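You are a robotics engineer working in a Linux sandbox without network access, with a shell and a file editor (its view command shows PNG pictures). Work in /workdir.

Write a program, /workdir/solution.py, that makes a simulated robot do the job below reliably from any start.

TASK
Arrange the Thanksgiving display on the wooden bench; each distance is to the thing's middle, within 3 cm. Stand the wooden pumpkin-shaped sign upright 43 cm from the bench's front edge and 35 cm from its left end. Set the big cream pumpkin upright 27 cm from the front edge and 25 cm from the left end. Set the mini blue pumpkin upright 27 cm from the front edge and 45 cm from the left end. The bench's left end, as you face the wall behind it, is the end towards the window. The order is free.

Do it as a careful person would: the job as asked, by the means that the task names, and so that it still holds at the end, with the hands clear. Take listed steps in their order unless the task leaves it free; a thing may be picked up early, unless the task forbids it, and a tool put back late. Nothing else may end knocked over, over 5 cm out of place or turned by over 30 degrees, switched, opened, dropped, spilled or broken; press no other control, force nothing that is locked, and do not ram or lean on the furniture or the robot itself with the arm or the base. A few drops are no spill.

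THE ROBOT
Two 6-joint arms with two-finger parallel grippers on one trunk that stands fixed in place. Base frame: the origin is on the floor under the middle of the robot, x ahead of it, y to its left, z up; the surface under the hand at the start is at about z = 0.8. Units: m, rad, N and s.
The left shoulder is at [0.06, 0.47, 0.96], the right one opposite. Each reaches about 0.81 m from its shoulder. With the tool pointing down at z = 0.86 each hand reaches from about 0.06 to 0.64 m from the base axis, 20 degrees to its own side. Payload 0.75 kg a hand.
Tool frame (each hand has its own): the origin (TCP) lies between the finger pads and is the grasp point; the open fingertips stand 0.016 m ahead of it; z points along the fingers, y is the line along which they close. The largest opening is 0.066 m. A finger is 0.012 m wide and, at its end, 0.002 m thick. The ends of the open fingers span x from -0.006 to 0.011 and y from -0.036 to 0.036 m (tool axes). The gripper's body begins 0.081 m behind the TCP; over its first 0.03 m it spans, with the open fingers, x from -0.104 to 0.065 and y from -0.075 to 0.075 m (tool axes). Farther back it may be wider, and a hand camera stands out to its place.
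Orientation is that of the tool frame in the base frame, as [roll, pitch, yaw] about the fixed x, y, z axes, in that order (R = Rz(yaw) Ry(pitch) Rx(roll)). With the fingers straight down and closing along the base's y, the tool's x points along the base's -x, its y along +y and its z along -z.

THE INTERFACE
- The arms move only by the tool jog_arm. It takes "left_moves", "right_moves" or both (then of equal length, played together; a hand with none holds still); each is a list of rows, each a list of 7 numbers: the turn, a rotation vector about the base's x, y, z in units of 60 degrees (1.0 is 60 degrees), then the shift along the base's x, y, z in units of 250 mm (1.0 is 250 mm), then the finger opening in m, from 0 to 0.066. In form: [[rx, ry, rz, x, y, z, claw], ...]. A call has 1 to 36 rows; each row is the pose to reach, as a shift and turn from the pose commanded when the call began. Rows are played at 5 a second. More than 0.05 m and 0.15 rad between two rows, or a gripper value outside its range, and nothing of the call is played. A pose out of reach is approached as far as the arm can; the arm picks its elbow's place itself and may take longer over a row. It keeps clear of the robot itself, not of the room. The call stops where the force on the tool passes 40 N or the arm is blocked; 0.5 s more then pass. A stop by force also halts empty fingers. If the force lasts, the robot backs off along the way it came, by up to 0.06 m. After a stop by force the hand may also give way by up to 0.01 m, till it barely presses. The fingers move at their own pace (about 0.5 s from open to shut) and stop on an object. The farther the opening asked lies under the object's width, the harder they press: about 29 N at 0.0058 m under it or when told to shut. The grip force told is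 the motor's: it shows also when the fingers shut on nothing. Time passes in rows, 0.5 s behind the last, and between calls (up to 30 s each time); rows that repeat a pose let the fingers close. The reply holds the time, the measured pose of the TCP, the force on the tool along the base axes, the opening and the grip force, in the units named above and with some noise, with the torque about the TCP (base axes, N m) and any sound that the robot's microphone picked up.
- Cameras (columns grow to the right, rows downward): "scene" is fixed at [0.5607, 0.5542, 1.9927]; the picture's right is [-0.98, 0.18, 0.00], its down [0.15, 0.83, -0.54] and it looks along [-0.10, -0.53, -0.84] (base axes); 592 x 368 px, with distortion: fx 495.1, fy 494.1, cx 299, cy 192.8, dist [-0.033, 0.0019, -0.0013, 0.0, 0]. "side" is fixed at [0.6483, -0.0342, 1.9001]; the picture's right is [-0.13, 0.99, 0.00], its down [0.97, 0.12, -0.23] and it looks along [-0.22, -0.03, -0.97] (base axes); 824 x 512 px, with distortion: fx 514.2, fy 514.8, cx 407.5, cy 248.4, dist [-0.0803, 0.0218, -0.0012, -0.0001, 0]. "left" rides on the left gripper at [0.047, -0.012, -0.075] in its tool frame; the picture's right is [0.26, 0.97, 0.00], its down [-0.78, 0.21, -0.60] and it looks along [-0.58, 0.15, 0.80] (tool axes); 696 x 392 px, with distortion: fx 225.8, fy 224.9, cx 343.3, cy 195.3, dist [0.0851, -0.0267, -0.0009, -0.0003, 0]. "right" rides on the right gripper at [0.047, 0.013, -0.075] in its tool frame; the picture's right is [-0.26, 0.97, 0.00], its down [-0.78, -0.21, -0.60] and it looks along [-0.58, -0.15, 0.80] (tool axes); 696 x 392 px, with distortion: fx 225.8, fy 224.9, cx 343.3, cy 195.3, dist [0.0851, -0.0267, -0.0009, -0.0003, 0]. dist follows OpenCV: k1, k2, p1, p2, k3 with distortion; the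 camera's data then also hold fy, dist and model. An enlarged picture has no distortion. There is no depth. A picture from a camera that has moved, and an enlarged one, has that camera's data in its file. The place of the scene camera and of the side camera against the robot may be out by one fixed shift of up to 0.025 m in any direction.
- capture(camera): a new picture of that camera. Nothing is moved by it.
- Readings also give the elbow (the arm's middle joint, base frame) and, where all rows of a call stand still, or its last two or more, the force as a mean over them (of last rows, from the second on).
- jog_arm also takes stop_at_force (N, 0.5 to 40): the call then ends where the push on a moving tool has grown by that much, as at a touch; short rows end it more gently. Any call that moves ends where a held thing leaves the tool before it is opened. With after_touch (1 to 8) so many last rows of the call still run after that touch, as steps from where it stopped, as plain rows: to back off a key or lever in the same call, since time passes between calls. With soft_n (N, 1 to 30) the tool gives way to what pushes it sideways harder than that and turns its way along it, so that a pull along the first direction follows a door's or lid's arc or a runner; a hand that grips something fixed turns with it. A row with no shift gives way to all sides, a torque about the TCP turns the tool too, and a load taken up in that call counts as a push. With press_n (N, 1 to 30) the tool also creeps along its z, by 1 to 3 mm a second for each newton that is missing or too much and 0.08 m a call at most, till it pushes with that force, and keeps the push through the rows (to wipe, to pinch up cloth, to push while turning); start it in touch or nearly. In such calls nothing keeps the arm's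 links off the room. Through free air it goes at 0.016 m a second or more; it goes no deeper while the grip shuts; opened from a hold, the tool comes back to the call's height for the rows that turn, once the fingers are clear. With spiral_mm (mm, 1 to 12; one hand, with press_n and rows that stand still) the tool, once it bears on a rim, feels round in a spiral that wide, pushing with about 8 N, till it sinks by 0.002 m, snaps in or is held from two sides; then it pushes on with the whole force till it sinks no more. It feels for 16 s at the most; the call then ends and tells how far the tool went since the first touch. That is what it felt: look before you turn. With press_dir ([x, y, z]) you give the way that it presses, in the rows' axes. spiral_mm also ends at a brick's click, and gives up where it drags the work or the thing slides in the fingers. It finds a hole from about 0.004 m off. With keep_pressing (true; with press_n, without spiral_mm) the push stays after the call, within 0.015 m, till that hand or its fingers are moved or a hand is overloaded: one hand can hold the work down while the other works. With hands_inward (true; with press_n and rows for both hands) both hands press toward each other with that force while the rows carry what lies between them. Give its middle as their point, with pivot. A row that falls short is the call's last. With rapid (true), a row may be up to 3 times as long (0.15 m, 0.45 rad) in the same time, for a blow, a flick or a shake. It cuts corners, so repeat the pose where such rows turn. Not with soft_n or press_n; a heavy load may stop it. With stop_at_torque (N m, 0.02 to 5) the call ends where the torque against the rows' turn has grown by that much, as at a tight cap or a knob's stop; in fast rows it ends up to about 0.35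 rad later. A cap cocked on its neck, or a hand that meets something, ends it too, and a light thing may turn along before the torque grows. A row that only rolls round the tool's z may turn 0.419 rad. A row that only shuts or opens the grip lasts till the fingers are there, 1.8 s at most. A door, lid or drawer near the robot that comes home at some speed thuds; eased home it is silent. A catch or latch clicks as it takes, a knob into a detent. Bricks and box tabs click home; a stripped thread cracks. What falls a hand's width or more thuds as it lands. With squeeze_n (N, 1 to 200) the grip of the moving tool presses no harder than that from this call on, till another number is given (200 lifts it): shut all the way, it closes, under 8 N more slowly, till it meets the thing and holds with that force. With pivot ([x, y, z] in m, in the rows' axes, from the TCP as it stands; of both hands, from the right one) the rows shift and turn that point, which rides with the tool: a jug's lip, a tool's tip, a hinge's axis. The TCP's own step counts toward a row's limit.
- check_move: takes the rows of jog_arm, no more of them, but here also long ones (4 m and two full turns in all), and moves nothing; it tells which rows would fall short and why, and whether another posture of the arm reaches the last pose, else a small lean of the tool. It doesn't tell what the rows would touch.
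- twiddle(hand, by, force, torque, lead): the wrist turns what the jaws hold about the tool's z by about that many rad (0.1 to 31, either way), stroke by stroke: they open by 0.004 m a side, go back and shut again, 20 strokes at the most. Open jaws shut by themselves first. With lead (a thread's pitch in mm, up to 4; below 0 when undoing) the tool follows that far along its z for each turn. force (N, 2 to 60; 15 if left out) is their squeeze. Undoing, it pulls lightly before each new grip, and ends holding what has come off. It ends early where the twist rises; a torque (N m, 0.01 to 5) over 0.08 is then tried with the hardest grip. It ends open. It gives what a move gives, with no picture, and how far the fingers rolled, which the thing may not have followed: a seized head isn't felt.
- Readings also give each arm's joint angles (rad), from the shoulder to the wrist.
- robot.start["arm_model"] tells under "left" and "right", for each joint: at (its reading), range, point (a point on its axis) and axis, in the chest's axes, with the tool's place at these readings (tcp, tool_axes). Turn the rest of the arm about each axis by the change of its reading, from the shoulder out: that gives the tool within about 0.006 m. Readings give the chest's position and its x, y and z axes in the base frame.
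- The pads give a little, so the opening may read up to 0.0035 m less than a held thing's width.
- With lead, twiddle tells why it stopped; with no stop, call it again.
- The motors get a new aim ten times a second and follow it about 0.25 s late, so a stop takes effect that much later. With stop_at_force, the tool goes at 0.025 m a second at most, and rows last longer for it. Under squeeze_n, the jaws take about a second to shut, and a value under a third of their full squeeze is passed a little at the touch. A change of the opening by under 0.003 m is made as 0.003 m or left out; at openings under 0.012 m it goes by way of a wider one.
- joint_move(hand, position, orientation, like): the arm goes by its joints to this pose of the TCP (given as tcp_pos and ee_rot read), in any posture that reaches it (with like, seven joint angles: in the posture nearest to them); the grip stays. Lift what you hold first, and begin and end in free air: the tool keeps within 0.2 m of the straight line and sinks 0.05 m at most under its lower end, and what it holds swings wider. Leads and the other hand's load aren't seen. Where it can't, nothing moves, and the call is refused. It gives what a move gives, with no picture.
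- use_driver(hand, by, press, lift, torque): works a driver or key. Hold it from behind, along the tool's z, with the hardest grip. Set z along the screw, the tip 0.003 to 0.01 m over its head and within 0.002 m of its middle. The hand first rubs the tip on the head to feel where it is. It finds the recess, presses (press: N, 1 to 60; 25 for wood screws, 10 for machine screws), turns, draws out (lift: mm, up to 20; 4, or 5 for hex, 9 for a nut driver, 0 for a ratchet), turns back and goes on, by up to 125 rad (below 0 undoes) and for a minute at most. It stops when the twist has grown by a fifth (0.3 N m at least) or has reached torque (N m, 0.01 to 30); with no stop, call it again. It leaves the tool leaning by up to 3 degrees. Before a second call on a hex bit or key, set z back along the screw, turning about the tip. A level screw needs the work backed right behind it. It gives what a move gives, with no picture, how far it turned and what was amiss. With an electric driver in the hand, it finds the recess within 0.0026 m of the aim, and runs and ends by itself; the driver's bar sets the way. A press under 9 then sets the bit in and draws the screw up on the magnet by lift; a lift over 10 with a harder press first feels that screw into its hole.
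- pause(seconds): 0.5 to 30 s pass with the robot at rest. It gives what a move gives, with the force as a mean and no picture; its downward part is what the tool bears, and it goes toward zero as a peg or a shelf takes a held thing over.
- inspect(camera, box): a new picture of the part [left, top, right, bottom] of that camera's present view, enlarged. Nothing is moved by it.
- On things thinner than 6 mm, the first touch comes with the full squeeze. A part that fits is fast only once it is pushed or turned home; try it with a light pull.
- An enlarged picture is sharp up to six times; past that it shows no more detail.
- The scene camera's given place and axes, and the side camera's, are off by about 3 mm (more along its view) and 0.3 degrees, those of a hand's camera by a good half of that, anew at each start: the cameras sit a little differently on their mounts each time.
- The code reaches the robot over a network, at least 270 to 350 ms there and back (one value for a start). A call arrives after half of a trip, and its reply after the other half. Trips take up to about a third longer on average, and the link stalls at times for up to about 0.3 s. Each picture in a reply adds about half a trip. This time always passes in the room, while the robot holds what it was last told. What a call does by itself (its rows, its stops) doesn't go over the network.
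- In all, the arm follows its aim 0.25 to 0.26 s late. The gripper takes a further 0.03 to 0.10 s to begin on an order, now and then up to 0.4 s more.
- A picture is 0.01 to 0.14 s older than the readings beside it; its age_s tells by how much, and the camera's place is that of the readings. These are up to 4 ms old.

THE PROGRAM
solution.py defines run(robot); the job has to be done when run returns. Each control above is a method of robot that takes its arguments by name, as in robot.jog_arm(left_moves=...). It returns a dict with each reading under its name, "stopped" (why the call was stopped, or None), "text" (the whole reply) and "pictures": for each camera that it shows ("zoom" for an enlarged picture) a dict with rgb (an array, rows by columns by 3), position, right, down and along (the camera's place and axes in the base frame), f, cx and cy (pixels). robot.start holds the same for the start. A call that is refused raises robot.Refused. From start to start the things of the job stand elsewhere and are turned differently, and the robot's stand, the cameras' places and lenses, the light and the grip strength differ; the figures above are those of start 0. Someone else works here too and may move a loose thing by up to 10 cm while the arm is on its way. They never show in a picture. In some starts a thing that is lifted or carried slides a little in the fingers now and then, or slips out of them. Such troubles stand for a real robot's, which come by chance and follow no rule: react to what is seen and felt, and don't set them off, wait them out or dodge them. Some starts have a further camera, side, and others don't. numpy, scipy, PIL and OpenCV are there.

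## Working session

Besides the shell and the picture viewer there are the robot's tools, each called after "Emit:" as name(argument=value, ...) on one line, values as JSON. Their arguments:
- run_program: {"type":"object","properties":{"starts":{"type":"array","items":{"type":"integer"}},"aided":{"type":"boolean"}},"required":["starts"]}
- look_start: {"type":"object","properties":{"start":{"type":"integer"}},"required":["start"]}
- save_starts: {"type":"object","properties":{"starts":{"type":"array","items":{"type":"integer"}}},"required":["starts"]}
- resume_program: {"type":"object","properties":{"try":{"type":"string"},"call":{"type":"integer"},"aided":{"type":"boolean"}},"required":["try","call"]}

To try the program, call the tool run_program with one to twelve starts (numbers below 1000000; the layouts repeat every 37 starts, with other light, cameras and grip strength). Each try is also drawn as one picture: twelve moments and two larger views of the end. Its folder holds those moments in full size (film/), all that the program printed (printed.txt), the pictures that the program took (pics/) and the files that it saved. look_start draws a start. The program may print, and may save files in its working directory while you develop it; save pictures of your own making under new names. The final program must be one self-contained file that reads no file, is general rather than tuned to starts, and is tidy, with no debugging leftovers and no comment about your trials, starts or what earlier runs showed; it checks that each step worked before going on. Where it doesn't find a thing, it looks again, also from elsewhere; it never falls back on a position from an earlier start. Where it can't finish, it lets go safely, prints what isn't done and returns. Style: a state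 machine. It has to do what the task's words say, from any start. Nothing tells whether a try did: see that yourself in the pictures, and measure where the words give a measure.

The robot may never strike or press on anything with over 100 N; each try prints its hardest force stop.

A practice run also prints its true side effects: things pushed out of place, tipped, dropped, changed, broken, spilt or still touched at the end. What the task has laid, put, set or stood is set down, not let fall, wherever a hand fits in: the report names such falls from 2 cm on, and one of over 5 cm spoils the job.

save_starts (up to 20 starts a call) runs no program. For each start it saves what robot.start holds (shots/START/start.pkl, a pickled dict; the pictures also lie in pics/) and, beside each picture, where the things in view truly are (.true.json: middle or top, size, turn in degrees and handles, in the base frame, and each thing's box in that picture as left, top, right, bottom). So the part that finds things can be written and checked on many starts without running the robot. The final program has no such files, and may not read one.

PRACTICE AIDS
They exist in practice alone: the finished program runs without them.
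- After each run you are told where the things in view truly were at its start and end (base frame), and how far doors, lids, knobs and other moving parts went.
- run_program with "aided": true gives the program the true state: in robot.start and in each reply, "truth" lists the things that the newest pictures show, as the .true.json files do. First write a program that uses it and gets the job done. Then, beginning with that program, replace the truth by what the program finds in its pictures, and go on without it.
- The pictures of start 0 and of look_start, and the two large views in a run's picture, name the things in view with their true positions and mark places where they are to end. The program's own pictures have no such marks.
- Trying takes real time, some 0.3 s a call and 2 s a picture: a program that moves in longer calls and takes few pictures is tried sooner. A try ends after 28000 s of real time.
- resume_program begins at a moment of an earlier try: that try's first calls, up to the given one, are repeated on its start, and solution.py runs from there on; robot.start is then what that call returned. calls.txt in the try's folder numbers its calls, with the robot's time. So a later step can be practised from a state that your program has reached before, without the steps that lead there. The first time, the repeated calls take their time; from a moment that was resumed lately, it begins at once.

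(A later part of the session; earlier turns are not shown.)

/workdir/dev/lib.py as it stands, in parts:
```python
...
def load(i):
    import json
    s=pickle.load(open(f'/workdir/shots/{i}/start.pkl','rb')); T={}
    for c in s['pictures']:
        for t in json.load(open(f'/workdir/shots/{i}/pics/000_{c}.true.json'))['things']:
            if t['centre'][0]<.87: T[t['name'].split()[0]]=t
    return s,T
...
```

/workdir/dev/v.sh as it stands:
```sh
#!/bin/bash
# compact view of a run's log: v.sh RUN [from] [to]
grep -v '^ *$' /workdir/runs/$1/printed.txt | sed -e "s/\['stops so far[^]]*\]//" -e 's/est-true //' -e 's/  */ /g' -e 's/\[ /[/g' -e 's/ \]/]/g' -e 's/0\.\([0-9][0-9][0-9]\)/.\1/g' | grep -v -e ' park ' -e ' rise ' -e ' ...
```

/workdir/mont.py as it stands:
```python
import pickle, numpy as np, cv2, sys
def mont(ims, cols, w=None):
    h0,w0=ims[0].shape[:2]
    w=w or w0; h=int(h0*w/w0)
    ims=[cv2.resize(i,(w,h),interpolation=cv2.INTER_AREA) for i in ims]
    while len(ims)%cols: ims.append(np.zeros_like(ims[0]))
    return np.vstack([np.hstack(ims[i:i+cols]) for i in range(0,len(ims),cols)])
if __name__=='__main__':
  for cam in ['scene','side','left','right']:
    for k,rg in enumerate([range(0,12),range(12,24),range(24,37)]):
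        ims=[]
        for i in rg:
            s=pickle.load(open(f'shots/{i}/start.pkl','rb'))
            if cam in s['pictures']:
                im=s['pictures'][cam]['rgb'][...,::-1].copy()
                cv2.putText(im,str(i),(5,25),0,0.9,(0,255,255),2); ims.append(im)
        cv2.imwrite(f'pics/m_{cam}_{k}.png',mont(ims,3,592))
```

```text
truly, at the end (base frame, m): wooden pumpkin sign middle [0.628, 0.011, 0.922], turned 14.0 degrees; decorating bench middle [0.666, -0.64, 0.4], turned 0.0 degrees; cream pumpkin middle [0.468, 0.12, 0.856], turned -121.0 degrees; mini pumpkin middle [0.467, -0.083, 0.83], turned -178.0 degrees
truly, parts that move: left bench drawer slides from 0 (shut) to 360 (open) mm: 0 at the start, 0 to 0 on the way, 0 at the end

















































































































































































































































































































































































































































































































































































































































































































































































































































































































































































































































































































































































































































































































































































































































































































































































































































































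











































































































































































































































































































































































































































































































































































































































































































































































































































END cream [-2  0] t0 wooden [-2 -9] t1 mini [-3 -3] t0 tries [1, 2, 1]

start 3111: the program ran to its end; ended at 360 s after 217 calls; force stops 0; side effects: none; picture: runs/024_start3111/film.png
truly, at the start (base frame, m): wooden pumpkin sign middle [0.434, -0.265, 0.922], turned 0.0 degrees; decorating bench middle [0.666, -0.69, 0.4], turned 0.0 degrees; cream pumpkin middle [0.262, -0.059, 0.856], turned -131.0 degrees; mini pumpkin middle [0.24, -0.221, 0.83], turned -11.0 degrees
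truly, at the end (base frame, m): wooden pumpkin sign middle [0.633, -0.034, 0.922], turned 55.0 degrees; decorating bench middle [0.666, -0.69, 0.4], turned 0.0 degrees; cream pumpkin middle [0.469, 0.073, 0.856], turned -130.0 degrees; mini pumpkin middle [0.465, -0.127, 0.83], turned -36.0 degrees
truly, parts that move: left bench drawer slides from 0 (shut) to 360 (open) mm: 0 at the start, 0 to 0 on the way, 0 at the end
















































































































































































































































































































































































































































































































































































































































































































































































































































































































































































































































































































































































































































































































































































































































































































































































































































































































































































































































































































































































































































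












































































































































































































































































































































































































































































END cream [-1  3] t0 wooden [ 3 -4] t1 mini [-5  3] t0 tries [1, 1, 1]
```

```bash
cd /workdir; python3 dev/sum.py 024_start3100 | head -12; python3 dev/sum.py 024 x | grep -v 3100 | tail -32; dev/v.sh 024_start3100 40 150
```

```text
024_start3100 ['Not done: the cream pumpkin stands 3 cm from its place.', 'Not done: the wooden sign stands 21 cm from its place.', 'END cream [-1 30] t0 wooden [-174   45] t59 mini [-8  1] t0 tries [1, 16, 1]'] ['1026s']
    cream left fin 63 az -61>-51 rel -180 D 0.457 yaw 129 w12 F12  z 12..16 dz -3..0 tilt 2/1 sup 0.49 0.48 slid 1 n7 
    wooden right RELAY 38 az 7>7 rel 7 D 0.499 yaw 0 w22 F15  z 14..15 dz -2..0 tilt 1/0 sup 0.35 0.63 slid 2 n5 
    wooden left fin 26 az -43>-28 rel -42 D 0.562 yaw 14 w15 F19  z 8..10 dz -6..-1 tilt 7/7 sup 0.36 0.44 slid 23 n3  MOVED UNSEEN INSECURE SEARCH
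    wooden left fin 20 az -118>-63 rel -131 D 0.557 yaw 68  F17   ENDS@approach UNSEEN AHEADFAIL SEARCH
    wooden left fin 26 az -29>-29 rel -42 D 0.561 yaw 13  F10   ENDS@approach UNSEEN AHEADFAIL SEARCH
    wooden left fin 20 az -127>-62 rel -140 D 0.559 yaw 78  F19   ENDS@approach UNSEEN AHEADFAIL SEARCH
    wooden left fin 26 az -111>-61 rel -124 D 0.563 yaw 63  F16   ENDS@approach UNSEEN AHEADFAIL SEARCH
    wooden left fin 26 az 44>-36 rel 31 D 0.565 yaw -67  F7   ENDS@approach UNSEEN AHEADFAIL SEARCH
    wooden left fin 20 az -102>-62 rel -73 D 0.548 yaw 11  F9   ENDS@approach MOVED
    wooden left fin 26 az -53>-28 rel 42 D 0.565 yaw -71  F10   ENDS@approach AHEADFAIL
    wooden left fin 26 az -65>-40 rel 31 D 0.568 yaw -70  F6   ENDS@approach AHEADFAIL
    wooden left fin 26 az -29>-29 rel -42 D 0.561 yaw 13  F10   ENDS@approach UNSEEN AHEADFAIL SEARCH
    wooden left fin 20 az -127>-62 rel -140 D 0.559 yaw 78  F19   ENDS@approach UNSEEN AHEADFAIL SEARCH
    wooden left fin 26 az -111>-61 rel -124 D 0.563 yaw 63  F16   ENDS@approach UNSEEN AHEADFAIL SEARCH
    wooden left fin 26 az 44>-36 rel 31 D 0.565 yaw -67  F7   ENDS@approach UNSEEN AHEADFAIL SEARCH
    wooden left fin 20 az -102>-62 rel -73 D 0.548 yaw 11  F9   ENDS@approach MOVED
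    wooden left fin 26 az -53>-28 rel 42 D 0.565 yaw -71  F10   ENDS@approach AHEADFAIL
    wooden left fin 26 az -65>-40 rel 31 D 0.568 yaw -70  F6   ENDS@approach AHEADFAIL
    wooden left fin 26 az -53>-28 rel 42 D 0.565 yaw -70  F8   ENDS@approach AHEADFAIL
    wooden left fin 26 az -53>-28 rel 42 D 0.565 yaw -70  F5   ENDS@approach AHEADFAIL
    wooden left fin 26 az -42>-22 rel 54 D 0.568 yaw -75  F5   ENDS@approach AHEADFAIL
    wooden left fin 26 az -65>-40 rel 31 D 0.568 yaw -70  F6   ENDS@approach AHEADFAIL
    wooden left fin 26 az -42>-22 rel 54 D 0.568 yaw -75  F7   ENDS@approach AHEADFAIL
    wooden left fin 26 az -65>-40 rel 31 D 0.568 yaw -71  F4   ENDS@approach AHEADFAIL
024_start3101 ['END cream [ 1 -1] t0 wooden [ 1 -4] t1 mini [ 1 -1] t0 tries [1, 2, 1]'] ['378s']
024_start3102 ['END cream [ 1 -2] t0 wooden [-1 -6] t1 mini [1 2] t0 tries [1, 2, 1]'] ['414s']
024_start3103 ['END cream [ 0 -3] t0 wooden [-2 -5] t1 mini [0 9] t0 tries [2, 2, 1]'] ['424s']
    cream left fin 63 az -126>-111 rel -170 D 0.521 yaw 59  F15   ENDS@align MOVED AHEADFAIL
024_start3104 ['END cream [-2  3] t0 wooden [ 0 -1] t1 mini [-1 -3] t0 tries [1, 2, 1]'] ['389s']
024_start3105 ['END cream [-2 -1] t0 wooden [-2 -6] t1 mini [-1  7] t0 tries [3, 3, 1]'] ['627s']
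    cream left fin 54 az -56>-56 rel 0 D 0.540 yaw -56  F17   ENDS@approach MOVED
    wooden right RELAY 44 az 24>24 rel 24 D 0.496 yaw -0 w0 F11   SLIP
024_start3106 ['END cream [1 3] t0 wooden [-7 -2] t1 mini [0 0] t0 tries [2, 2, 1]'] ['488s']
    cream left fin 63 az 21>11 rel 0 D 0.497 yaw 11 w0 F13   SLIP
    wooden right RELAY 26 az 31>61 rel 31 D 0.560 yaw 30 w22 F32  z 1..19 dz -2..0 tilt 2/0 sup 0.41 0.62 slid 7 n18  FORCE
    wooden left fin 20 az -26>-26 rel -51 D 0.545 yaw 26 w22 F22  z 4..23 dz -2..0 tilt 5/1 sup 0.47 0.54 slid 11 n8  LEVEL FORCE INSECURE
024_start3107 ['END cream [-2  2] t0 wooden [-3 -6] t1 mini [ 1 -3] t0 tries [2, 2, 1]'] ['476s']
    cream left fin 63 az -41>-41 rel 0 D 0.499 yaw -41 w0 F13  z 13..13 dz -2..-2 tilt 0/0 sup 0.52 0.48 slid 2 n1  MOVED SLIP
024_start3108 ['END cream [-4  0] t0 wooden [ 2 -9] t1 mini [2 0] t0 tries [1, 2, 1]'] ['429s']
024_start3109 ['END cream [-1 -1] t0 wooden [-1 -4] t1 mini [9 0] t0 tries [1, 2, 1]'] ['418s']
024_start3110 ['END cream [-2  0] t0 wooden [-2 -9] t1 mini [-3 -3] t0 tries [1, 2, 1]'] ['402s']
    wooden left fin 20 az -26>-26 rel -40 D 0.548 yaw 14 w22 F26  z 0..30 dz -2..0 tilt 2/1 sup 0.41 0.47 slid 8 n10  FORCE
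024_start3111 ['END cream [-1  3] t0 wooden [ 3 -4] t1 mini [-5  3] t0 tries [1, 1, 1]'] ['359s']
64 112s set_down L [.461 .139 .905] w11.9 F4 Fz2 
 load 0.53 0.50 E [5 -6 -3] [-1.1 -0.9 -3.2] [4 2 -2] yaw -3 z -2/0 tilt 1/1 grip [11 0 104] slid 1 
68 115s set_down L [.461 .139 .905] w11.9 F5 Fz-5 
69 119s release L [.459 0.14 .905] w43.7 F6 Fz-4 [cream [0.47 .123 .856] y41 t0]
70 123s withdraw L [.436 .168 1.] w43.7 F3 Fz-1 
 study wooden sign 0.50 [4 3 0] yaw 0 z -0/0 tilt 0/1
PLAN wooden sign right final=False pitch 38 az 7>7 rel 7 D .499 to [0.45 -0.05] yaw 0
77 140s approach R [0.3 -.558 1.1] w56.0 F5 Fz-4 
78 146s approach R [.465 -.192 1.099] w56.0 F9 Fz4 
81 149s approach R [.465 -.193 1.079] w56.0 F6 Fz1 
 ahead True 0.44 E [9 -4 -3] [0.4 1.9 -1.5] [4 2 0] yaw 0 z -0/0 tilt 0/1 off [3.5 5.7 81.9]
85 154s align R [.486 -.186 1.053] w56.0 F5 Fz-4 
 ahead True 0.50 E [8 -6 -3] [0.6 2.3 -2.] [4 2 0] yaw 1 z -0/0 tilt 0/1 off [-3.2 1.4 49.4]
87 157s align R [.506 -.183 1.039] w56.0 F5 Fz-3 
 ahead True 0.53 E [8 -6 -3] [0.8 2.6 -2.2] [4 2 0] yaw 1 z -0/0 tilt 0/1 off [-1.8 0.6 24.8]
89 160s align R [.528 -.178 1.029] w56.0 F12 Fz3 
90 162s align R [.526 -.181 1.022] w56.0 F5 Fz-5 
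91 164s align R [.527 -0.18 1.026] w56.0 F4 Fz-1 
 ahead True 0.47 E [10 -8 -4] [0.4 3. -1.8] [4 2 0] yaw 0 z -0/0 tilt 0/1 off [0.3 1.5 -1.9]
93 168s take R [.526 -.179 1.026] w21.7 F5 Fz-0 
94 171s lift R [.526 -0.18 1.04] w21.7 F11 Fz-4 [wooden [.541 -.203 .935] y0 t1]
 load 0.35 0.65 E [9 -9 -6] [1.6 3. -2.1] [4 1 0] yaw 0 z 12/12 tilt 1/1 grip [-7 0 221] slid 2 
98 176s carry R [.509 -.125 1.041] w21.7 F12 Fz-4 [wooden [.522 -.149 .936] y0 t1]
 load 0.37 0.66 E [9 -11 -8] [1.6 3. -2.2] [3 0 -2] yaw 0 z 13/14 tilt 0/1 grip [-8 0 221] slid 2 
102 182s carry R [.473 -.082 1.042] w21.7 F9 Fz-8 [wooden [.485 -.107 .937] y0 t1]
 load 0.43 0.67 E [10 -10 -8] [0.9 3.4 -1.2] [3 1 -2] yaw -0 z 13/15 tilt 1/1 grip [-7 0 221] slid 1 
106 187s carry R [.432 -.039 1.042] w21.7 F7 Fz-7 [wooden [.447 -.064 .937] y0 t0]
 load 0.42 0.64 E [10 -10 -7] [0.7 4. -1.1] [3 1 -1] yaw 0 z 14/15 tilt 1/0 grip [-8 0 221] slid 1 
110 191s set_down R [.433 -0.04 1.036] w21.7 F14 Fz-12 [wooden [.447 -.065 .932] y0 t0]
111 193s set_down R [.432 -0.04 1.03] w21.7 F15 Fz-11 [wooden [.447 -.065 .925] y-1 t0]
112 195s set_down R [.433 -.038 1.027] w21.7 F13 Fz-2 [wooden [.449 -.063 .922] y0 t0]
113 198s set_down R [.433 -.038 1.027] w21.7 F5 Fz-5 
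 load 0.36 0.63 E [10 -10 -7] [1. 4.4 -2.4] [2 1 -2] yaw -0 z -2/0 tilt 0/0 grip [-7 0 221] slid 2 
117 201s set_down R [.433 -.038 1.027] w21.7 F7 Fz-2 
118 204s release R [.434 -.039 1.027] w56.0 F4 Fz-2 [wooden [.449 -.065 .922] y-1 t1]
119 208s withdraw R [0.36 -.048 1.091] w56.0 F7 Fz-5 
 study wooden sign 0.48 [2 2 0] yaw 0 z -0/0 tilt 0/1
PLAN wooden sign left final=True pitch 26 az -43>-28 rel -42 D .562 to [.629 .035] yaw 14
126 223s approach L [0.3 .557 1.104] w55.6 F2 Fz1 
127 228s approach L [.486 .362 1.098] w55.6 F17 Fz-6 
128 232s approach L [.378 0. 1.099] w55.6 F3 Fz-0 
131 236s approach L [.374 -.003 1.061] w55.6 F5 Fz-1 
 ahead True 0.40 E [-6 -11 2] [-2.7 1.6 -1.9] [2 2 0] yaw 0 z -0/0 tilt 0/1 off [4.6 12.3 90.1]
135 240s align L [.411 -.014 1.041] w55.6 F11 Fz-6 
 ahead True 0.40 E [-5 -12 1] [-2.9 1.5 -2.] [2 2 0] yaw 0 z -0/0 tilt 0/1 off [-2.2 0. 47.4]
137 243s align L [.427 -.027 1.034] w55.6 F1 Fz-0 
 ahead True 0.38 E [-5 -13 1] [-3.1 1.5 -2.1] [2 2 0] yaw 1 z -0/0 tilt 0/1 off [1. 0.9 25.1]
139 246s align L [.447 -.038 1.023] w55.6 F4 Fz-1 
 ahead True 0.42 E [-5 -13 1] [-3.2 0.8 -2.1] [2 2 0] yaw 1 z -0/0 tilt 0/1 off [1.4 0.3 0.5]
141 250s take L [.447 -.037 1.022] w22.7 F1 Fz1 
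142 252s lift L [.447 -.036 1.032] w22.4 F13 Fz-6 [wooden [.448 -.066 .932] y-1 t1]
 load 0.45 0.63 E [-4 -14 0] [-3.2 -0.7 -2.4] [3 2 -1] yaw 1 z 9/10 tilt 1/1 grip [-9 0 224] slid 1 
146 257s carry L [.484 -0.02 1.046] w15.4 F3 Fz-2 [wooden [.471 -.043 0.93] y2 t7]
 load 0.36 0.53 E [-8 -15 -1] [-5. 2.7 -3.9] [3 5 -4] yaw 2 z 4/8 tilt 2/7 grip [-1 -13 241] slid 23 INSECURE
150 261s set_down L [.484 -.022 1.046] w15.0 F5 Fz-2 
 load 0.37 0.44 E [-7 -13 -2] [-6.1 3. -3.4] [3 3 -5] yaw 1 z 2/8 tilt 4/7 grip [-1 -14 241] slid 1 
154 264s set_down L [.484 -.022 1.046] w15.0 F19 Fz5 
155 268s release L [.486 -.019 1.043] w55.6 F9 Fz2 [cream [.469 .137 .856] y40 t0] [wooden [.453 0.05 0.89] y0 t60]
156 272s withdraw L [.413 .017 1.089] w55.6 F11 Fz2 
 look True c [3 3 0] yaw -2 | w UNSEEN [19 -100 32] yaw 3 | m [3 2 0] yaw -136
162 288s search L [.299 .559 1.104] w65.5 F3 Fz-2 
163 293s search L [.241 0.2 1.115] w65.5 F8 Fz2 
 look None c [3 3 0] yaw -2 | w UNSEEN [19 -100 32] yaw 3 | m [3 2 0] yaw -136
165 299s search L [0.33 0.16 1.12] w65.5 F9 Fz5 
 look None c [3 3 0] yaw -2 | w [-42 100 32] yaw 13 | m [3 2 0] yaw -136
167 306s search L [.298 0.56 1.105] w65.5 F5 Fz5 
 study cream pumpkin 0.30 [5 5 0] yaw 76 z -0/0 tilt 0/0
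 study wooden sign 0.12 [-42 100 32] yaw 13 z -0/-32 tilt 0/60
PLAN wooden sign left final=True pitch 20 az -118>-63 rel -131 D .557 to [.621 .028] yaw 68
172 315s approach L [.299 .559 1.105] w55.6 F2 Fz1 
173 320s approach L [.398 .385 1.097] w55.6 F16 Fz-7 
174 325s approach L [.431 .239 1.095] w55.6 F4 Fz-1 
177 330s approach L [.429 .239 1.055] w55.6 F6 Fz-2 
 ahead False 0.14 E [0 0 0] [0. 0. 0.] [-42 100 32] yaw 13 z -0/-32 tilt 0/60 off [1.8 0.9 90.5]
186 349s search L [.299 .559 1.104] w65.5 F1 Fz-0 
187 354s search L [.242 .201 1.115] w65.5 F10 Fz-8 
 look None c [5 3 0] yaw 76 | w UNSEEN [-42 100 32] yaw 13 | m [3 2 0] yaw -136
189 360s search L [0.33 .161 1.121] w65.5 F7 Fz-5 
 look None c [5 3 0] yaw 76 | w [-42 100 32] yaw 13 | m [3 2 0] yaw -136
191 367s search L [.299 .558 1.104] w65.5 F7 Fz6 
 study cream pumpkin 0.22 [4 5 0] yaw 109 z -0/0 tilt 0/0
 study wooden sign 0.10 [-42 100 32] yaw 13 z -0/-32 tilt 0/60
PLAN wooden sign left final=True pitch 26 az -29>-29 rel -42 D .561 to [0.63 .035] yaw 13
196 378s approach L [.299 .558 1.104] w55.6 F7 Fz-4 
197 384s approach L [.323 .193 1.102] w55.6 F4 Fz1 
200 390s approach L [.325 .188 1.057] w55.6 F9 Fz0 
 ahead False 0.10 E [0 0 0] [0. 0. 0.] [-42 100 32] yaw 13 z -0/-32 tilt 0/60 off [-3.9 2.1 86.2]
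208 405s search L [.301 .557 1.097] w65.5 F6 Fz1 
209 411s search L [0.24 0.2 1.119] w65.5 F7 Fz-7 
 look None c [5 3 0] yaw 109 | w UNSEEN [-42 100 32] yaw 13 | m [3 2 0] yaw -136
211 416s search L [.331 0.16 1.12] w65.5 F10 Fz6 
 look None c [5 3 0] yaw 109 | w [-42 100 32] yaw 13 | m [3 2 0] yaw -136
213 423s search L [.298 0.56 1.105] w65.5 F9 Fz6 
 study cream pumpkin 0.33 [4 5 0] yaw 74 z 0/0 tilt 0/0
 study wooden sign 0.14 [-42 100 32] yaw 13 z -0/-32 tilt 0/60
PLAN wooden sign left final=True pitch 20 az -127>-62 rel -140 D .559 to [.621 .026] yaw 78
218 435s approach L [.298 .559 1.104] w56.0 F2 Fz1 
219 440s approach L [.414 .378 1.098] w56.0 F19 Fz-10 
220 444s approach L [.444 .233 1.095] w56.0 F2 Fz-0 
223 449s approach L [.444 .233 1.053] w56.0 F9 Fz-0 
 ahead False 0.15 E [0 0 0] [0. 0. 0.] [-42 100 32] yaw 13 z -0/-32 tilt 0/60 off [-0.7 0.2 90.6]
232 469s search L [.298 0.56 1.105] w66.1 F3 Fz-2 
233 474s search L [0.24 .201 1.116] w66.1 F7 Fz-5 
 look None c [5 5 0] yaw 74 | w UNSEEN [-42 100 32] yaw 13 | m [3 2 0] yaw -136
235 480s search L [.331 .159 1.12] w66.1 F14 Fz8 
 look None c [5 5 0] yaw 74 | w [-42 100 32] yaw 13 | m [3 2 0] yaw -136
237 487s search L [.298 0.56 1.104] w66.1 F3 Fz3 
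 study cream pumpkin 0.32 [4 4 0] yaw -100 z 0/0 tilt 0/0
 study wooden sign 0.11 [-42 100 32] yaw 13 z -0/-32 tilt 0/60
PLAN wooden sign left final=True pitch 26 az -111>-61 rel -124 D .563 to [.622 .029] yaw 63
242 499s approach L [.299 0.56 1.104] w56.0 F3 Fz-2 
```

View /workdir/runs/024_start3100/film.png

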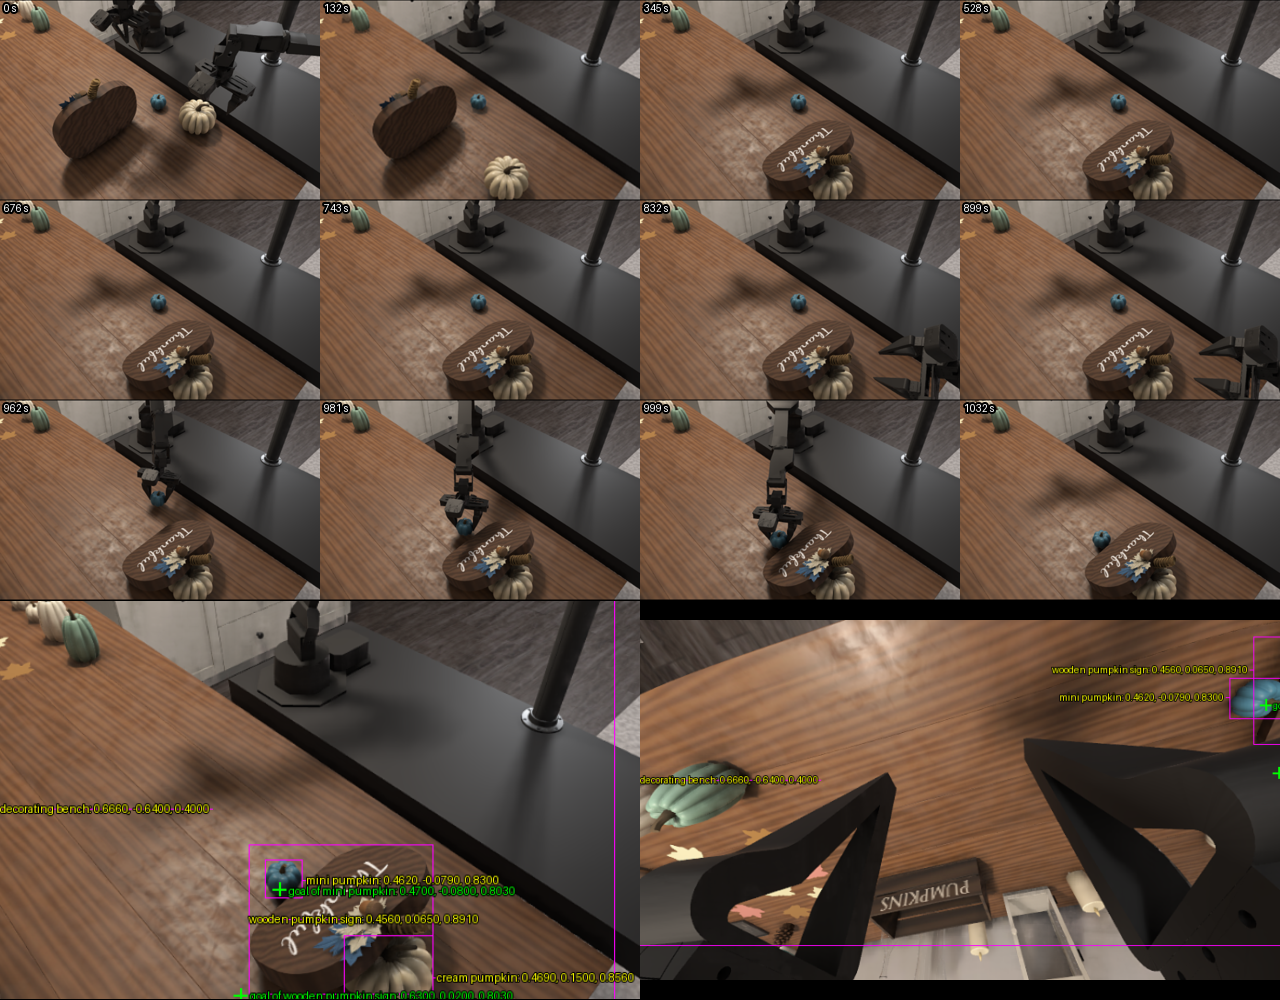

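```bash
cd /workdir; cat dev/lib.py; cat dev/t14.py; python3 - <<'E'
import pickle,numpy as np,cv2
L=pickle.load(open('runs/024_start3100/log.pkl','rb'))
S=[l for l in L if 142<l['n']<156]
for l in S: print(l['n'],l['tag'],l['cam'],l['truth']['wooden'])
rows=[]
for i in range(0,9,3):
    r=[]
    for l in S[i:i+3]:
        im=l['pic']['rgb']
        if l['cam']=='side': im=im[60:330,300:600]
        r.append(cv2.resize(im,(int(im.shape[1]*360/im.shape[0]),360)))
    rows.append(np.hstack(r))
cv2.imwrite('pics/z.png',np.vstack(rows)[...,::-1])
E
```

```text
import sys,time,pickle,glob,numpy as np,cv2
sys.path.insert(0,'/workdir'); sys.path.insert(0,'/workdir/dev')
import geo
from mont import mont
for f in sorted(glob.glob('/workdir/src/[a-f]*.py')): exec(compile(open(f).read(),f,'exec'))
np.set_printoptions(precision=1,suppress=True,linewidth=220)
KEY={'cream':90,'mini':30,'wooden':0}
NAME={n.split()[0]:n for n in PLACES}
def truth_pose(t):
    k=t['name'].split()[0]; yaw=np.radians(t['yaw']+KEY[k]); P=Pose.standing(t['centre'][0],t['centre'][1],yaw)
    return P.shifted(P.axes@[0,.013,0]) if k=='wooden' else P
def load(i):
    import json
    s=pickle.load(open(f'/workdir/shots/{i}/start.pkl','rb')); T={}
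    for c in s['pictures']:
        for t in json.load(open(f'/workdir/shots/{i}/pics/000_{c}.true.json'))['things']:
            if t['centre'][0]<.87: T[t['name'].split()[0]]=t
    return s,T
class Still:
    def __init__(s,r): s.start=r
def mkview(pic,cam,reading,wood=None):
    link=Link(Still(reading)); arms={h:Arm(link,h) for h in ('left','right')}
    if cam in arms:
        v=View(pic,Unknown(camera_pose(pic),.008,3,arms[cam].tool.place)); v.hide_fingers(arms[cam].tool.inverse()@camera_pose(pic),arms[cam].opening)
    else:
        v=View(pic,Unknown(camera_pose(pic),.012,.3))
        for a in arms.values(): v.hide_arm(a)
    v.wood=v.wood_colour() if wood is None else wood; v.develop(v.wood); v.rgb=pic['rgb']; return v
def draw(v,outlines,centre=None,rad=None,size=300,text='',gain=1.5):
    im=np.clip(v.rgb[...,::-1]*float(gain),0,255).astype(np.uint8); im[v.free==0]=im[v.free==0]//2+np.uint8([40,0,40])
    if centre is None: k=size/im.shape[1]; o=np.zeros(2); sz=(size,int(im.shape[0]*k))
    else:
        c=v.project(centre[None])[0]; r=rad*v.scale(centre[None])[0]; k=size/(2*r); o=c-r; sz=(size,size)
    im=cv2.warpAffine(im,np.array([[k,0,-k*o[0]],[0,k,-k*o[1]]]),sz,flags=cv2.INTER_CUBIC)
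    for ol in outlines:
        if ol.view is not v: continue
        for p,s in zip((v.project(ol.body.pose.outer(ol.points))-o)*k,ol.support()):
            cv2.circle(im,(int(p[0]*4),int(p[1]*4)),5,(0,int(255*s),int(255*(1-s))),-1,cv2.LINE_AA,2)
    cv2.putText(im,text,(3,14),0,.45,(0,255,255),1,cv2.LINE_AA); return im
STARTS=list(range(40))+list(range(1000,1010))+list(range(501010,501015))+list(range(901015,901020))
from lib import *
# fixed view with channels and the sign's blobs:  t14.py RUN n
L=pickle.load(open(f'/workdir/runs/{sys.argv[1]}/log.pkl','rb')); W={}; ims=[]
for e in L:
    if e['cam'] not in W: W[e['cam']]=mkview(e['pic'],e['cam'],e['last']).wood
    if e['n'] in map(int,sys.argv[2:]):
        v=mkview(e['pic'],e['cam'],e['last'],W[e['cam']]); sh=SHAPES['wooden sign']; P=truth_pose(e['truth']['wooden'])
        marks=blobs(v,sh,3); print(e['n'],'true mark',P.outer(sh.mark[None])*1e3,[np.round(m*1e3) for m in marks],v.blob_scores('twine',np.array(marks+[P.outer(sh.mark[None])[0]]),.016)*100)
        row=[]
        for g in [P]+[g for m in marks[:2] for g in sh.guesses([v],m,None,())]:
            ol=fit([v],sh,Unknown.standing(g)); b=ol[0].body.pose; print('  guess yaw',round(np.degrees(g.yaw)),'->',round(np.degrees(b.yaw)),np.round((b.place-P.place)*1e3),f'{support(ol):.2f}')
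            row.append(draw(v,ol,P.outer(sh.middle[None])[0],.22,size=300,text=f'{support(ol):.2f}'))
        ims.append(np.hstack(row+[row[0]*0]*(5-len(row))))
cv2.imwrite('/workdir/pics/z.png',np.vstack(ims))
143 lift left {'name': 'wooden pumpkin sign', 'centre': [0.447, -0.066, 0.932], 'size': [0.28, 0.066, 0.244], 'yaw': -1.0, 'tilt': 1, 'foot_top_z': [0.807, 1.058]}
144 lift scene {'name': 'wooden pumpkin sign', 'centre': [0.447, -0.066, 0.932], 'size': [0.28, 0.066, 0.244], 'yaw': -1.0, 'tilt': 1, 'foot_top_z': [0.807, 1.058]}
145 lift side {'name': 'wooden pumpkin sign', 'centre': [0.447, -0.066, 0.932], 'size': [0.28, 0.066, 0.244], 'yaw': -1.0, 'tilt': 1, 'foot_top_z': [0.807, 1.058]}
147 carry left {'name': 'wooden pumpkin sign', 'centre': [0.471, -0.043, 0.93], 'size': [0.28, 0.066, 0.244], 'yaw': 2.0, 'tilt': 7, 'foot_top_z': [0.796, 1.065]}
148 carry scene {'name': 'wooden pumpkin sign', 'centre': [0.471, -0.043, 0.93], 'size': [0.28, 0.066, 0.244], 'yaw': 2.0, 'tilt': 7, 'foot_top_z': [0.796, 1.065]}
149 carry side {'name': 'wooden pumpkin sign', 'centre': [0.471, -0.043, 0.93], 'size': [0.28, 0.066, 0.244], 'yaw': 2.0, 'tilt': 7, 'foot_top_z': [0.796, 1.065]}
151 set_down left {'name': 'wooden pumpkin sign', 'centre': [0.471, -0.044, 0.93], 'size': [0.28, 0.066, 0.244], 'yaw': 2.0, 'tilt': 7, 'foot_top_z': [0.796, 1.063]}
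152 set_down scene {'name': 'wooden pumpkin sign', 'centre': [0.471, -0.044, 0.93], 'size': [0.28, 0.066, 0.244], 'yaw': 2.0, 'tilt': 7, 'foot_top_z': [0.796, 1.063]}
153 set_down side {'name': 'wooden pumpkin sign', 'centre': [0.471, -0.044, 0.93], 'size': [0.28, 0.066, 0.244], 'yaw': 2.0, 'tilt': 7, 'foot_top_z': [0.796, 1.063]}
```

View /workdir/pics/z.png

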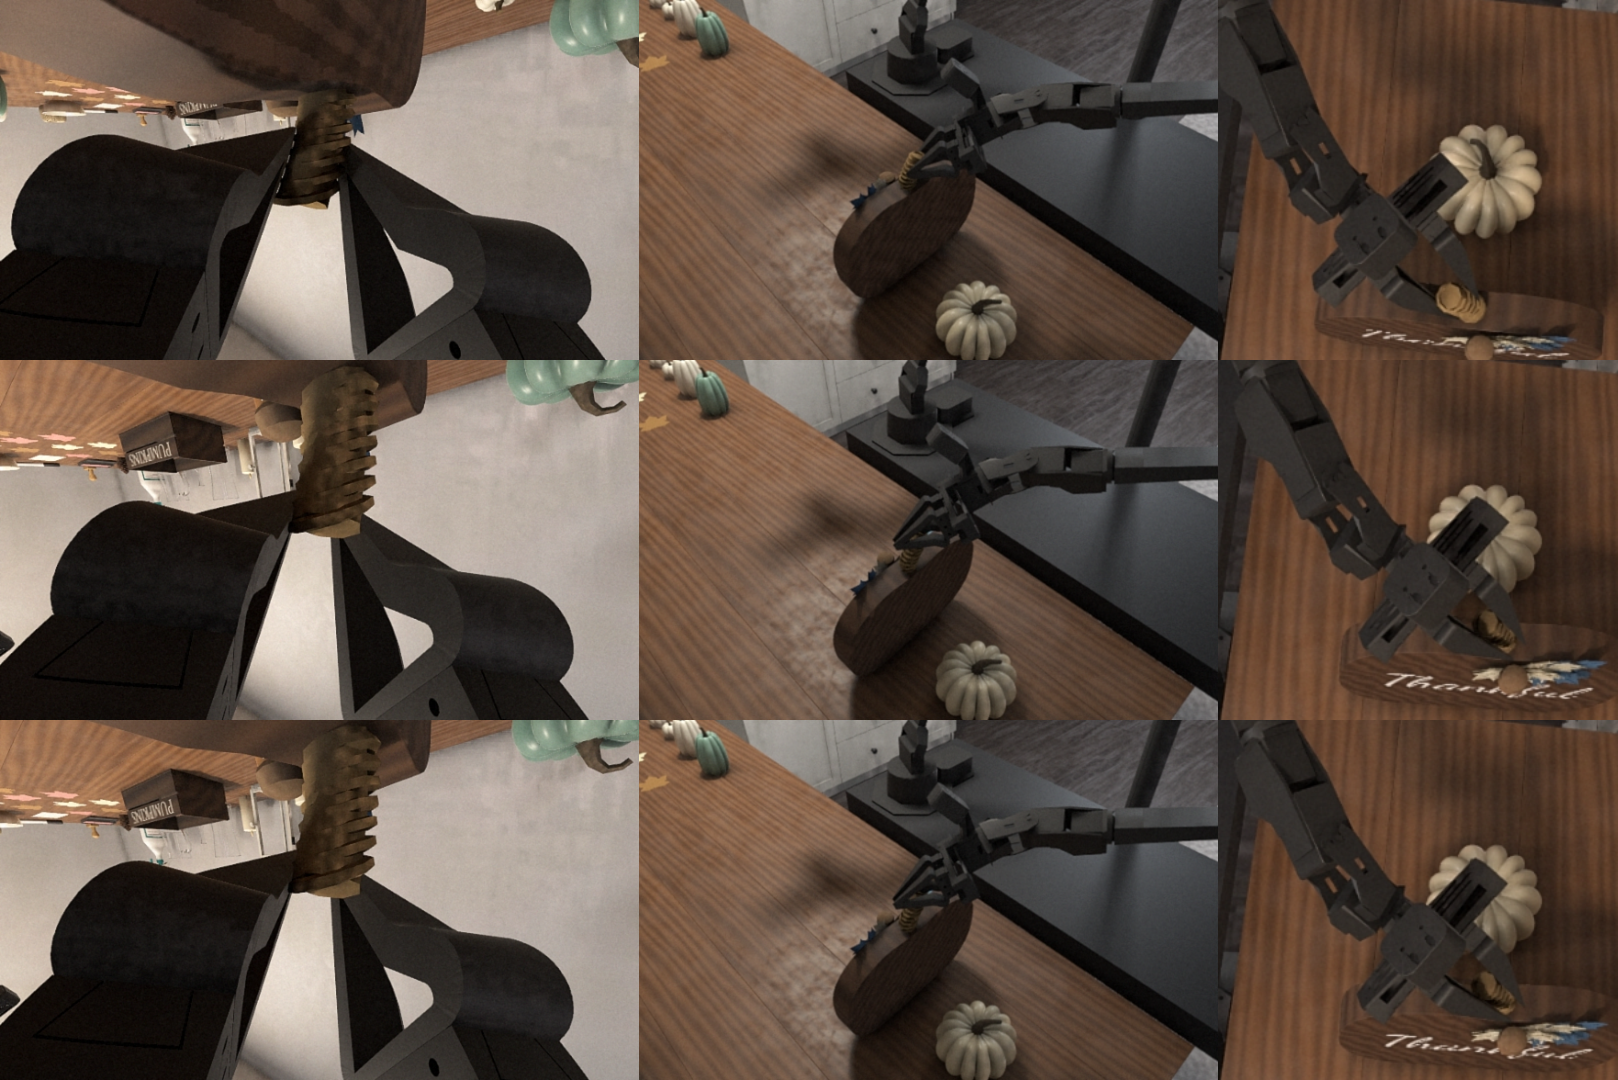

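```bash
cd /workdir; dev/v.sh 024_start3106 | sed -n '/PLAN wooden/,/PLAN mini/p' | grep -v -e ahead -e approach -e align | sed -e 's/stopped in row \([0-9]*\).*reading/STOP\1/' | cut -c1-130 | head -120
```

```text
PLAN wooden sign right final=False pitch 26 az 31>61 rel 31 D .560 to [0.56 0.05] yaw 30
113 220s take R [.645 -.061 1.024] w21.8 F2 Fz-0 
114 222s lift R [.645 -.062 1.029] w21.8 F17 Fz-7 [wooden [.657 -.087 .927] y-1 t1]
 load 0.41 0.69 E [5 -4 -1] [3.7 5.5 -0.6] [-1 6 0] yaw 1 z 5/5 tilt 1/1 grip [-8 0 223] slid 1 
118 226s carry R [.645 -.059 1.038] w21.8 F9 Fz-8 [wooden [.658 -.084 .935] y-1 t1]
 load 0.43 0.70 E [6 -3 -2] [2.7 5.3 -0.2] [-1 5 0] yaw 1 z 13/13 tilt 1/1 grip [-6 2 223] slid 3 
122 232s carry R [.635 -.037 1.033] w21.8 F22 Fz-4 [wooden [.653 -0.06 .934] y13 t1]
 load 0.46 0.67 E [5 -5 1] [1.9 5.4 -0.7] [-1 5 -1] yaw 1 z 11/12 tilt 1/1 grip [-9 1 223] slid 1 
126 235s carry R [.629 -.033 1.027] w21.8 F14 Fz-5 STOP5 [wooden [.647 -.056 .928] y1
128 pic scene [wooden [.647 -.058 .927] y15 t2]
 load 0.45 0.68 E [6 -5 0] [1.6 6.3 -0.7] [-2 6 0] yaw 1 z 5/5 tilt 1/2 grip [-7 2 222] slid 2 
130 239s carry R [.631 -.031 1.038] w21.8 F15 Fz-10 [wooden [.649 -.053 0.94] y15 t2]
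 load 0.42 0.68 E [6 -5 0] [1.4 6.3 -0.5] [-2 5 -2] yaw 1 z 17/19 tilt 0/2 grip [-7 2 221] slid 3 
134 242s carry R [.627 -.029 1.032] w21.8 F22 Fz-8 STOP4 [wooden [.644 -.052 .934] y1
135 pic right [wooden [.645 -.054 .934] y15 t2]
 load 0.49 0.67 E [9 -3 0] [1.9 5.2 -0.4] [-2 5 -1] yaw 2 z 11/12 tilt 1/2 grip [-4 5 222] slid 7 
138 246s carry R [.617 -.016 1.032] w21.8 F4 Fz-3 STOP6 [wooden [.635 -.039 .934] y18
140 pic scene [wooden [.636 -.041 .933] y18 t2]
 load 0.44 0.69 E [6 -4 0] [1.4 6.4 -0.9] [-2 6 0] yaw 1 z 11/11 tilt 1/2 grip [-7 3 222] slid 3 
142 250s carry R [.609 -.009 1.024] w21.8 F10 Fz-4 STOP5 [wooden [.627 -.032 .926] y2
 load 0.46 0.65 E [8 -4 2] [1.3 5.8 -0.6] [-2 5 -1] yaw 1 z 2/3 tilt 2/2 grip [-7 2 223] slid 3 
146 253s carry R [.609 -.009 1.022] w21.8 F13 Fz-2 STOP5 [wooden [.628 -.031 .924] y2
 load 0.44 0.64 E [9 -3 1] [1.7 5.5 -0.4] [-2 5 -1] yaw 1 z 1/2 tilt 1/2 grip [-4 3 221] slid 6 
150 257s carry R [.609 -.007 1.031] w21.8 F32 Fz-6 [wooden [.628 -.029 .933] y20 t1]
 load 0.48 0.68 E [7 -5 1] [1.3 6. -0.6] [-2 5 -1] yaw 1 z 10/11 tilt 1/1 grip [-7 1 221] slid 2 
154 261s carry R [.604 -.004 1.026] w21.8 F10 Fz-4 STOP5 [wooden [.622 -.026 .928] y2
 load 0.48 0.66 E [8 -3 1] [2.2 5.3 -0.5] [-2 5 0] yaw 1 z 5/5 tilt 1/2 grip [-5 2 223] slid 4 
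158 264s carry R [.607 -.007 1.026] w21.7 F2 Fz-1 STOP5 [wooden [.625 -.029 .928] y20
 load 0.42 0.64 E [9 -6 2] [2.6 6.9 0.2] [-2 6 -1] yaw 2 z 4/5 tilt 3/2 grip [-9 1 224] slid 1 
162 268s carry R [.601 -.004 1.022] w21.8 F16 Fz-4 STOP5 [wooden [.622 -.027 .924] y2
 load 0.50 0.62 E [9 -9 3] [3.5 6.4 0.4] [-1 7 -2] yaw 2 z 0/2 tilt 2/1 grip [-11 0 224] slid 3 
166 271s carry R [.599 -.004 1.02] w21.7 F1 Fz0 STOP5 
 load 0.47 0.64 E [7 -7 2] [3.3 6.6 -0.] [-1 6 -1] yaw 1 z -0/1 tilt 0/1 grip [-9 2 222] slid 1 
170 275s carry R [.602 -.005 1.034] w21.7 F29 Fz-5 [wooden [.623 -.027 .936] y20 t1]
 load 0.49 0.66 E [7 -6 3] [2.9 4.7 -0.5] [-1 4 -1] yaw 1 z 13/14 tilt 1/1 grip [-8 1 224] slid 1 
174 279s carry R [.595 .002 1.03] w21.7 F5 Fz-2 STOP5 [wooden [.615 -0.02 .933] y21 t
 load 0.49 0.68 E [6 -6 3] [2.2 4.5 -0.8] [-1 5 -1] yaw 1 z 8/10 tilt 1/1 grip [-9 1 225] slid 2 
178 284s carry R [.573 .026 1.031] w21.7 F19 Fz-10 [wooden [.595 .006 .934] y26 t0]
 load 0.49 0.66 E [6 -6 3] [1.7 5.1 -0.7] [-2 5 -1] yaw 1 z 12/13 tilt 0/0 grip [-9 2 222] slid 1 
182 288s set_down R [.571 .025 1.027] w21.7 F13 Fz-12 [wooden [.594 .006 .929] y26 t1]
183 290s set_down R [.573 .024 1.028] w21.7 F14 Fz-13 [wooden [.597 .005 .931] y25 t0]
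 load 0.48 0.65 E [6 -5 1] [0.8 5.8 -0.8] [-3 5 -1] yaw 1 z 9/10 tilt 1/0 grip [-7 2 221] slid 2 
187 294s set_down R [.572 .026 1.031] w21.7 F15 Fz-10 [wooden [.595 .007 .934] y26 t1]
188 296s set_down R [.572 .026 1.031] w21.7 F18 Fz-12 
189 299s release R [.572 .027 1.039] w55.6 F8 Fz-8 [wooden [.599 0. .922] y26 t1]
190 303s withdraw R [0.52 -.039 1.101] w55.6 F7 Fz1 
 study wooden sign 0.50 [-3 6 0] yaw -0 z -0/0 tilt 0/1
PLAN wooden sign left final=True pitch 20 az -26>-26 rel -51 D .545 to [0.62 .038] yaw 26
212 347s take L [.596 .029 1.02] w23.9 F8 Fz0 
213 350s lift L [.596 .029 1.025] w22.7 F9 Fz-9 [wooden [.595 -.004 .928] y25 t4]
 load 0.59 0.57 E [-12 -17 6] [-1.7 -3.7 0.2] [-1 6 -1] yaw 1 z 5/6 tilt 5/5 grip [-12 1 226] slid 3 
217 354s carry L [.589 .024 1.026] w22.4 F7 Fz-2 STOP6s [wooden [.589 -0.01 .927] y23 
 load 0.51 0.54 E [-13 -17 5] [-2.5 -2.9 1.4] [-3 7 -2] yaw 2 z 3/5 tilt 3/4 grip [-11 1 228] slid 3 
221 358s carry L [.597 .034 1.03] w22.1 F5 Fz-1 STOP6s [wooden [.598 -.002 .932] y25 t
224 pic side [wooden [.597 -.002 0.93] y25 t4]
 load 0.53 0.56 E [-14 -17 6] [-3.3 -1.5 0.8] [-1 5 0] yaw 1 z 8/8 tilt 5/4 grip [-14 3 228] slid 6 
225 362s carry L [.591 0.03 1.025] w22.1 F2 Fz1 STOP6s [wooden [.592 -.003 .926] y24 t
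 load 0.51 0.59 E [-14 -16 6] [-4.2 -2.1 -0.3] [-2 4 -1] yaw 1 z 2/4 tilt 3/3 grip [-11 2 228] slid 4 
229 366s carry L [.594 0.03 1.043] w22.1 F22 Fz-6 [wooden [0.6 .001 .945] y25 t0]
 load 0.47 0.62 E [-14 -15 6] [-4.8 -3.3 -0.2] [-2 4 -1] yaw 1 z 22/23 tilt 1/0 grip [-11 2 228] slid 3 
233 370s carry L [.623 .053 1.04] w22.1 F12 Fz-10 [wooden [.629 .025 .942] y26 t0]
 load 0.52 0.61 E [-19 -14 7] [-4.4 -2.3 -1.4] [0 4 -2] yaw -0 z 19/21 tilt 1/0 grip [-19 6 228] slid 11 INSECURE
237 375s level L [.617 .047 1.03] w22.1 F7 Fz-6 [wooden [.623 .019 .931] y25 t1]
 load 0.58 0.60 E [-19 -14 7] [-4.1 -2.7 -1.6] [-1 5 -1] yaw 1 z 9/9 tilt 1/1 grip [-20 6 228] slid 1 
241 379s set_down L [.618 .047 1.023] w22.1 F11 Fz-9 [wooden [.623 0.02 .924] y25 t1]
242 381s set_down L [.619 .048 1.022] w22.0 F13 Fz-7 [wooden [.623 0.02 .922] y25 t1]
243 384s set_down L [.618 .048 1.022] w22.0 F13 Fz-3 
 load 0.58 0.54 E [-20 -15 5] [-3.7 -3.1 -1.8] [-1 5 -1] yaw -0 z -1/0 tilt 1/1 grip [-19 5 227] slid 1 
247 387s set_down L [.618 .048 1.022] w22.0 F7 Fz0 
248 390s release L [.617 .047 1.024] w55.8 F9 Fz-1 [wooden [.623 .018 .922] y26 t1]
249 394s withdraw L [.533 .065 1.063] w55.8 F8 Fz0 
 study mini pumpkin 0.82 [-2 6 0] yaw -7 z -0/0 tilt 0/0
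PLAN mini pumpkin right final=True pitch 45 az 0>10 rel 0 D .458 to [.466 -.073] yaw 10
```

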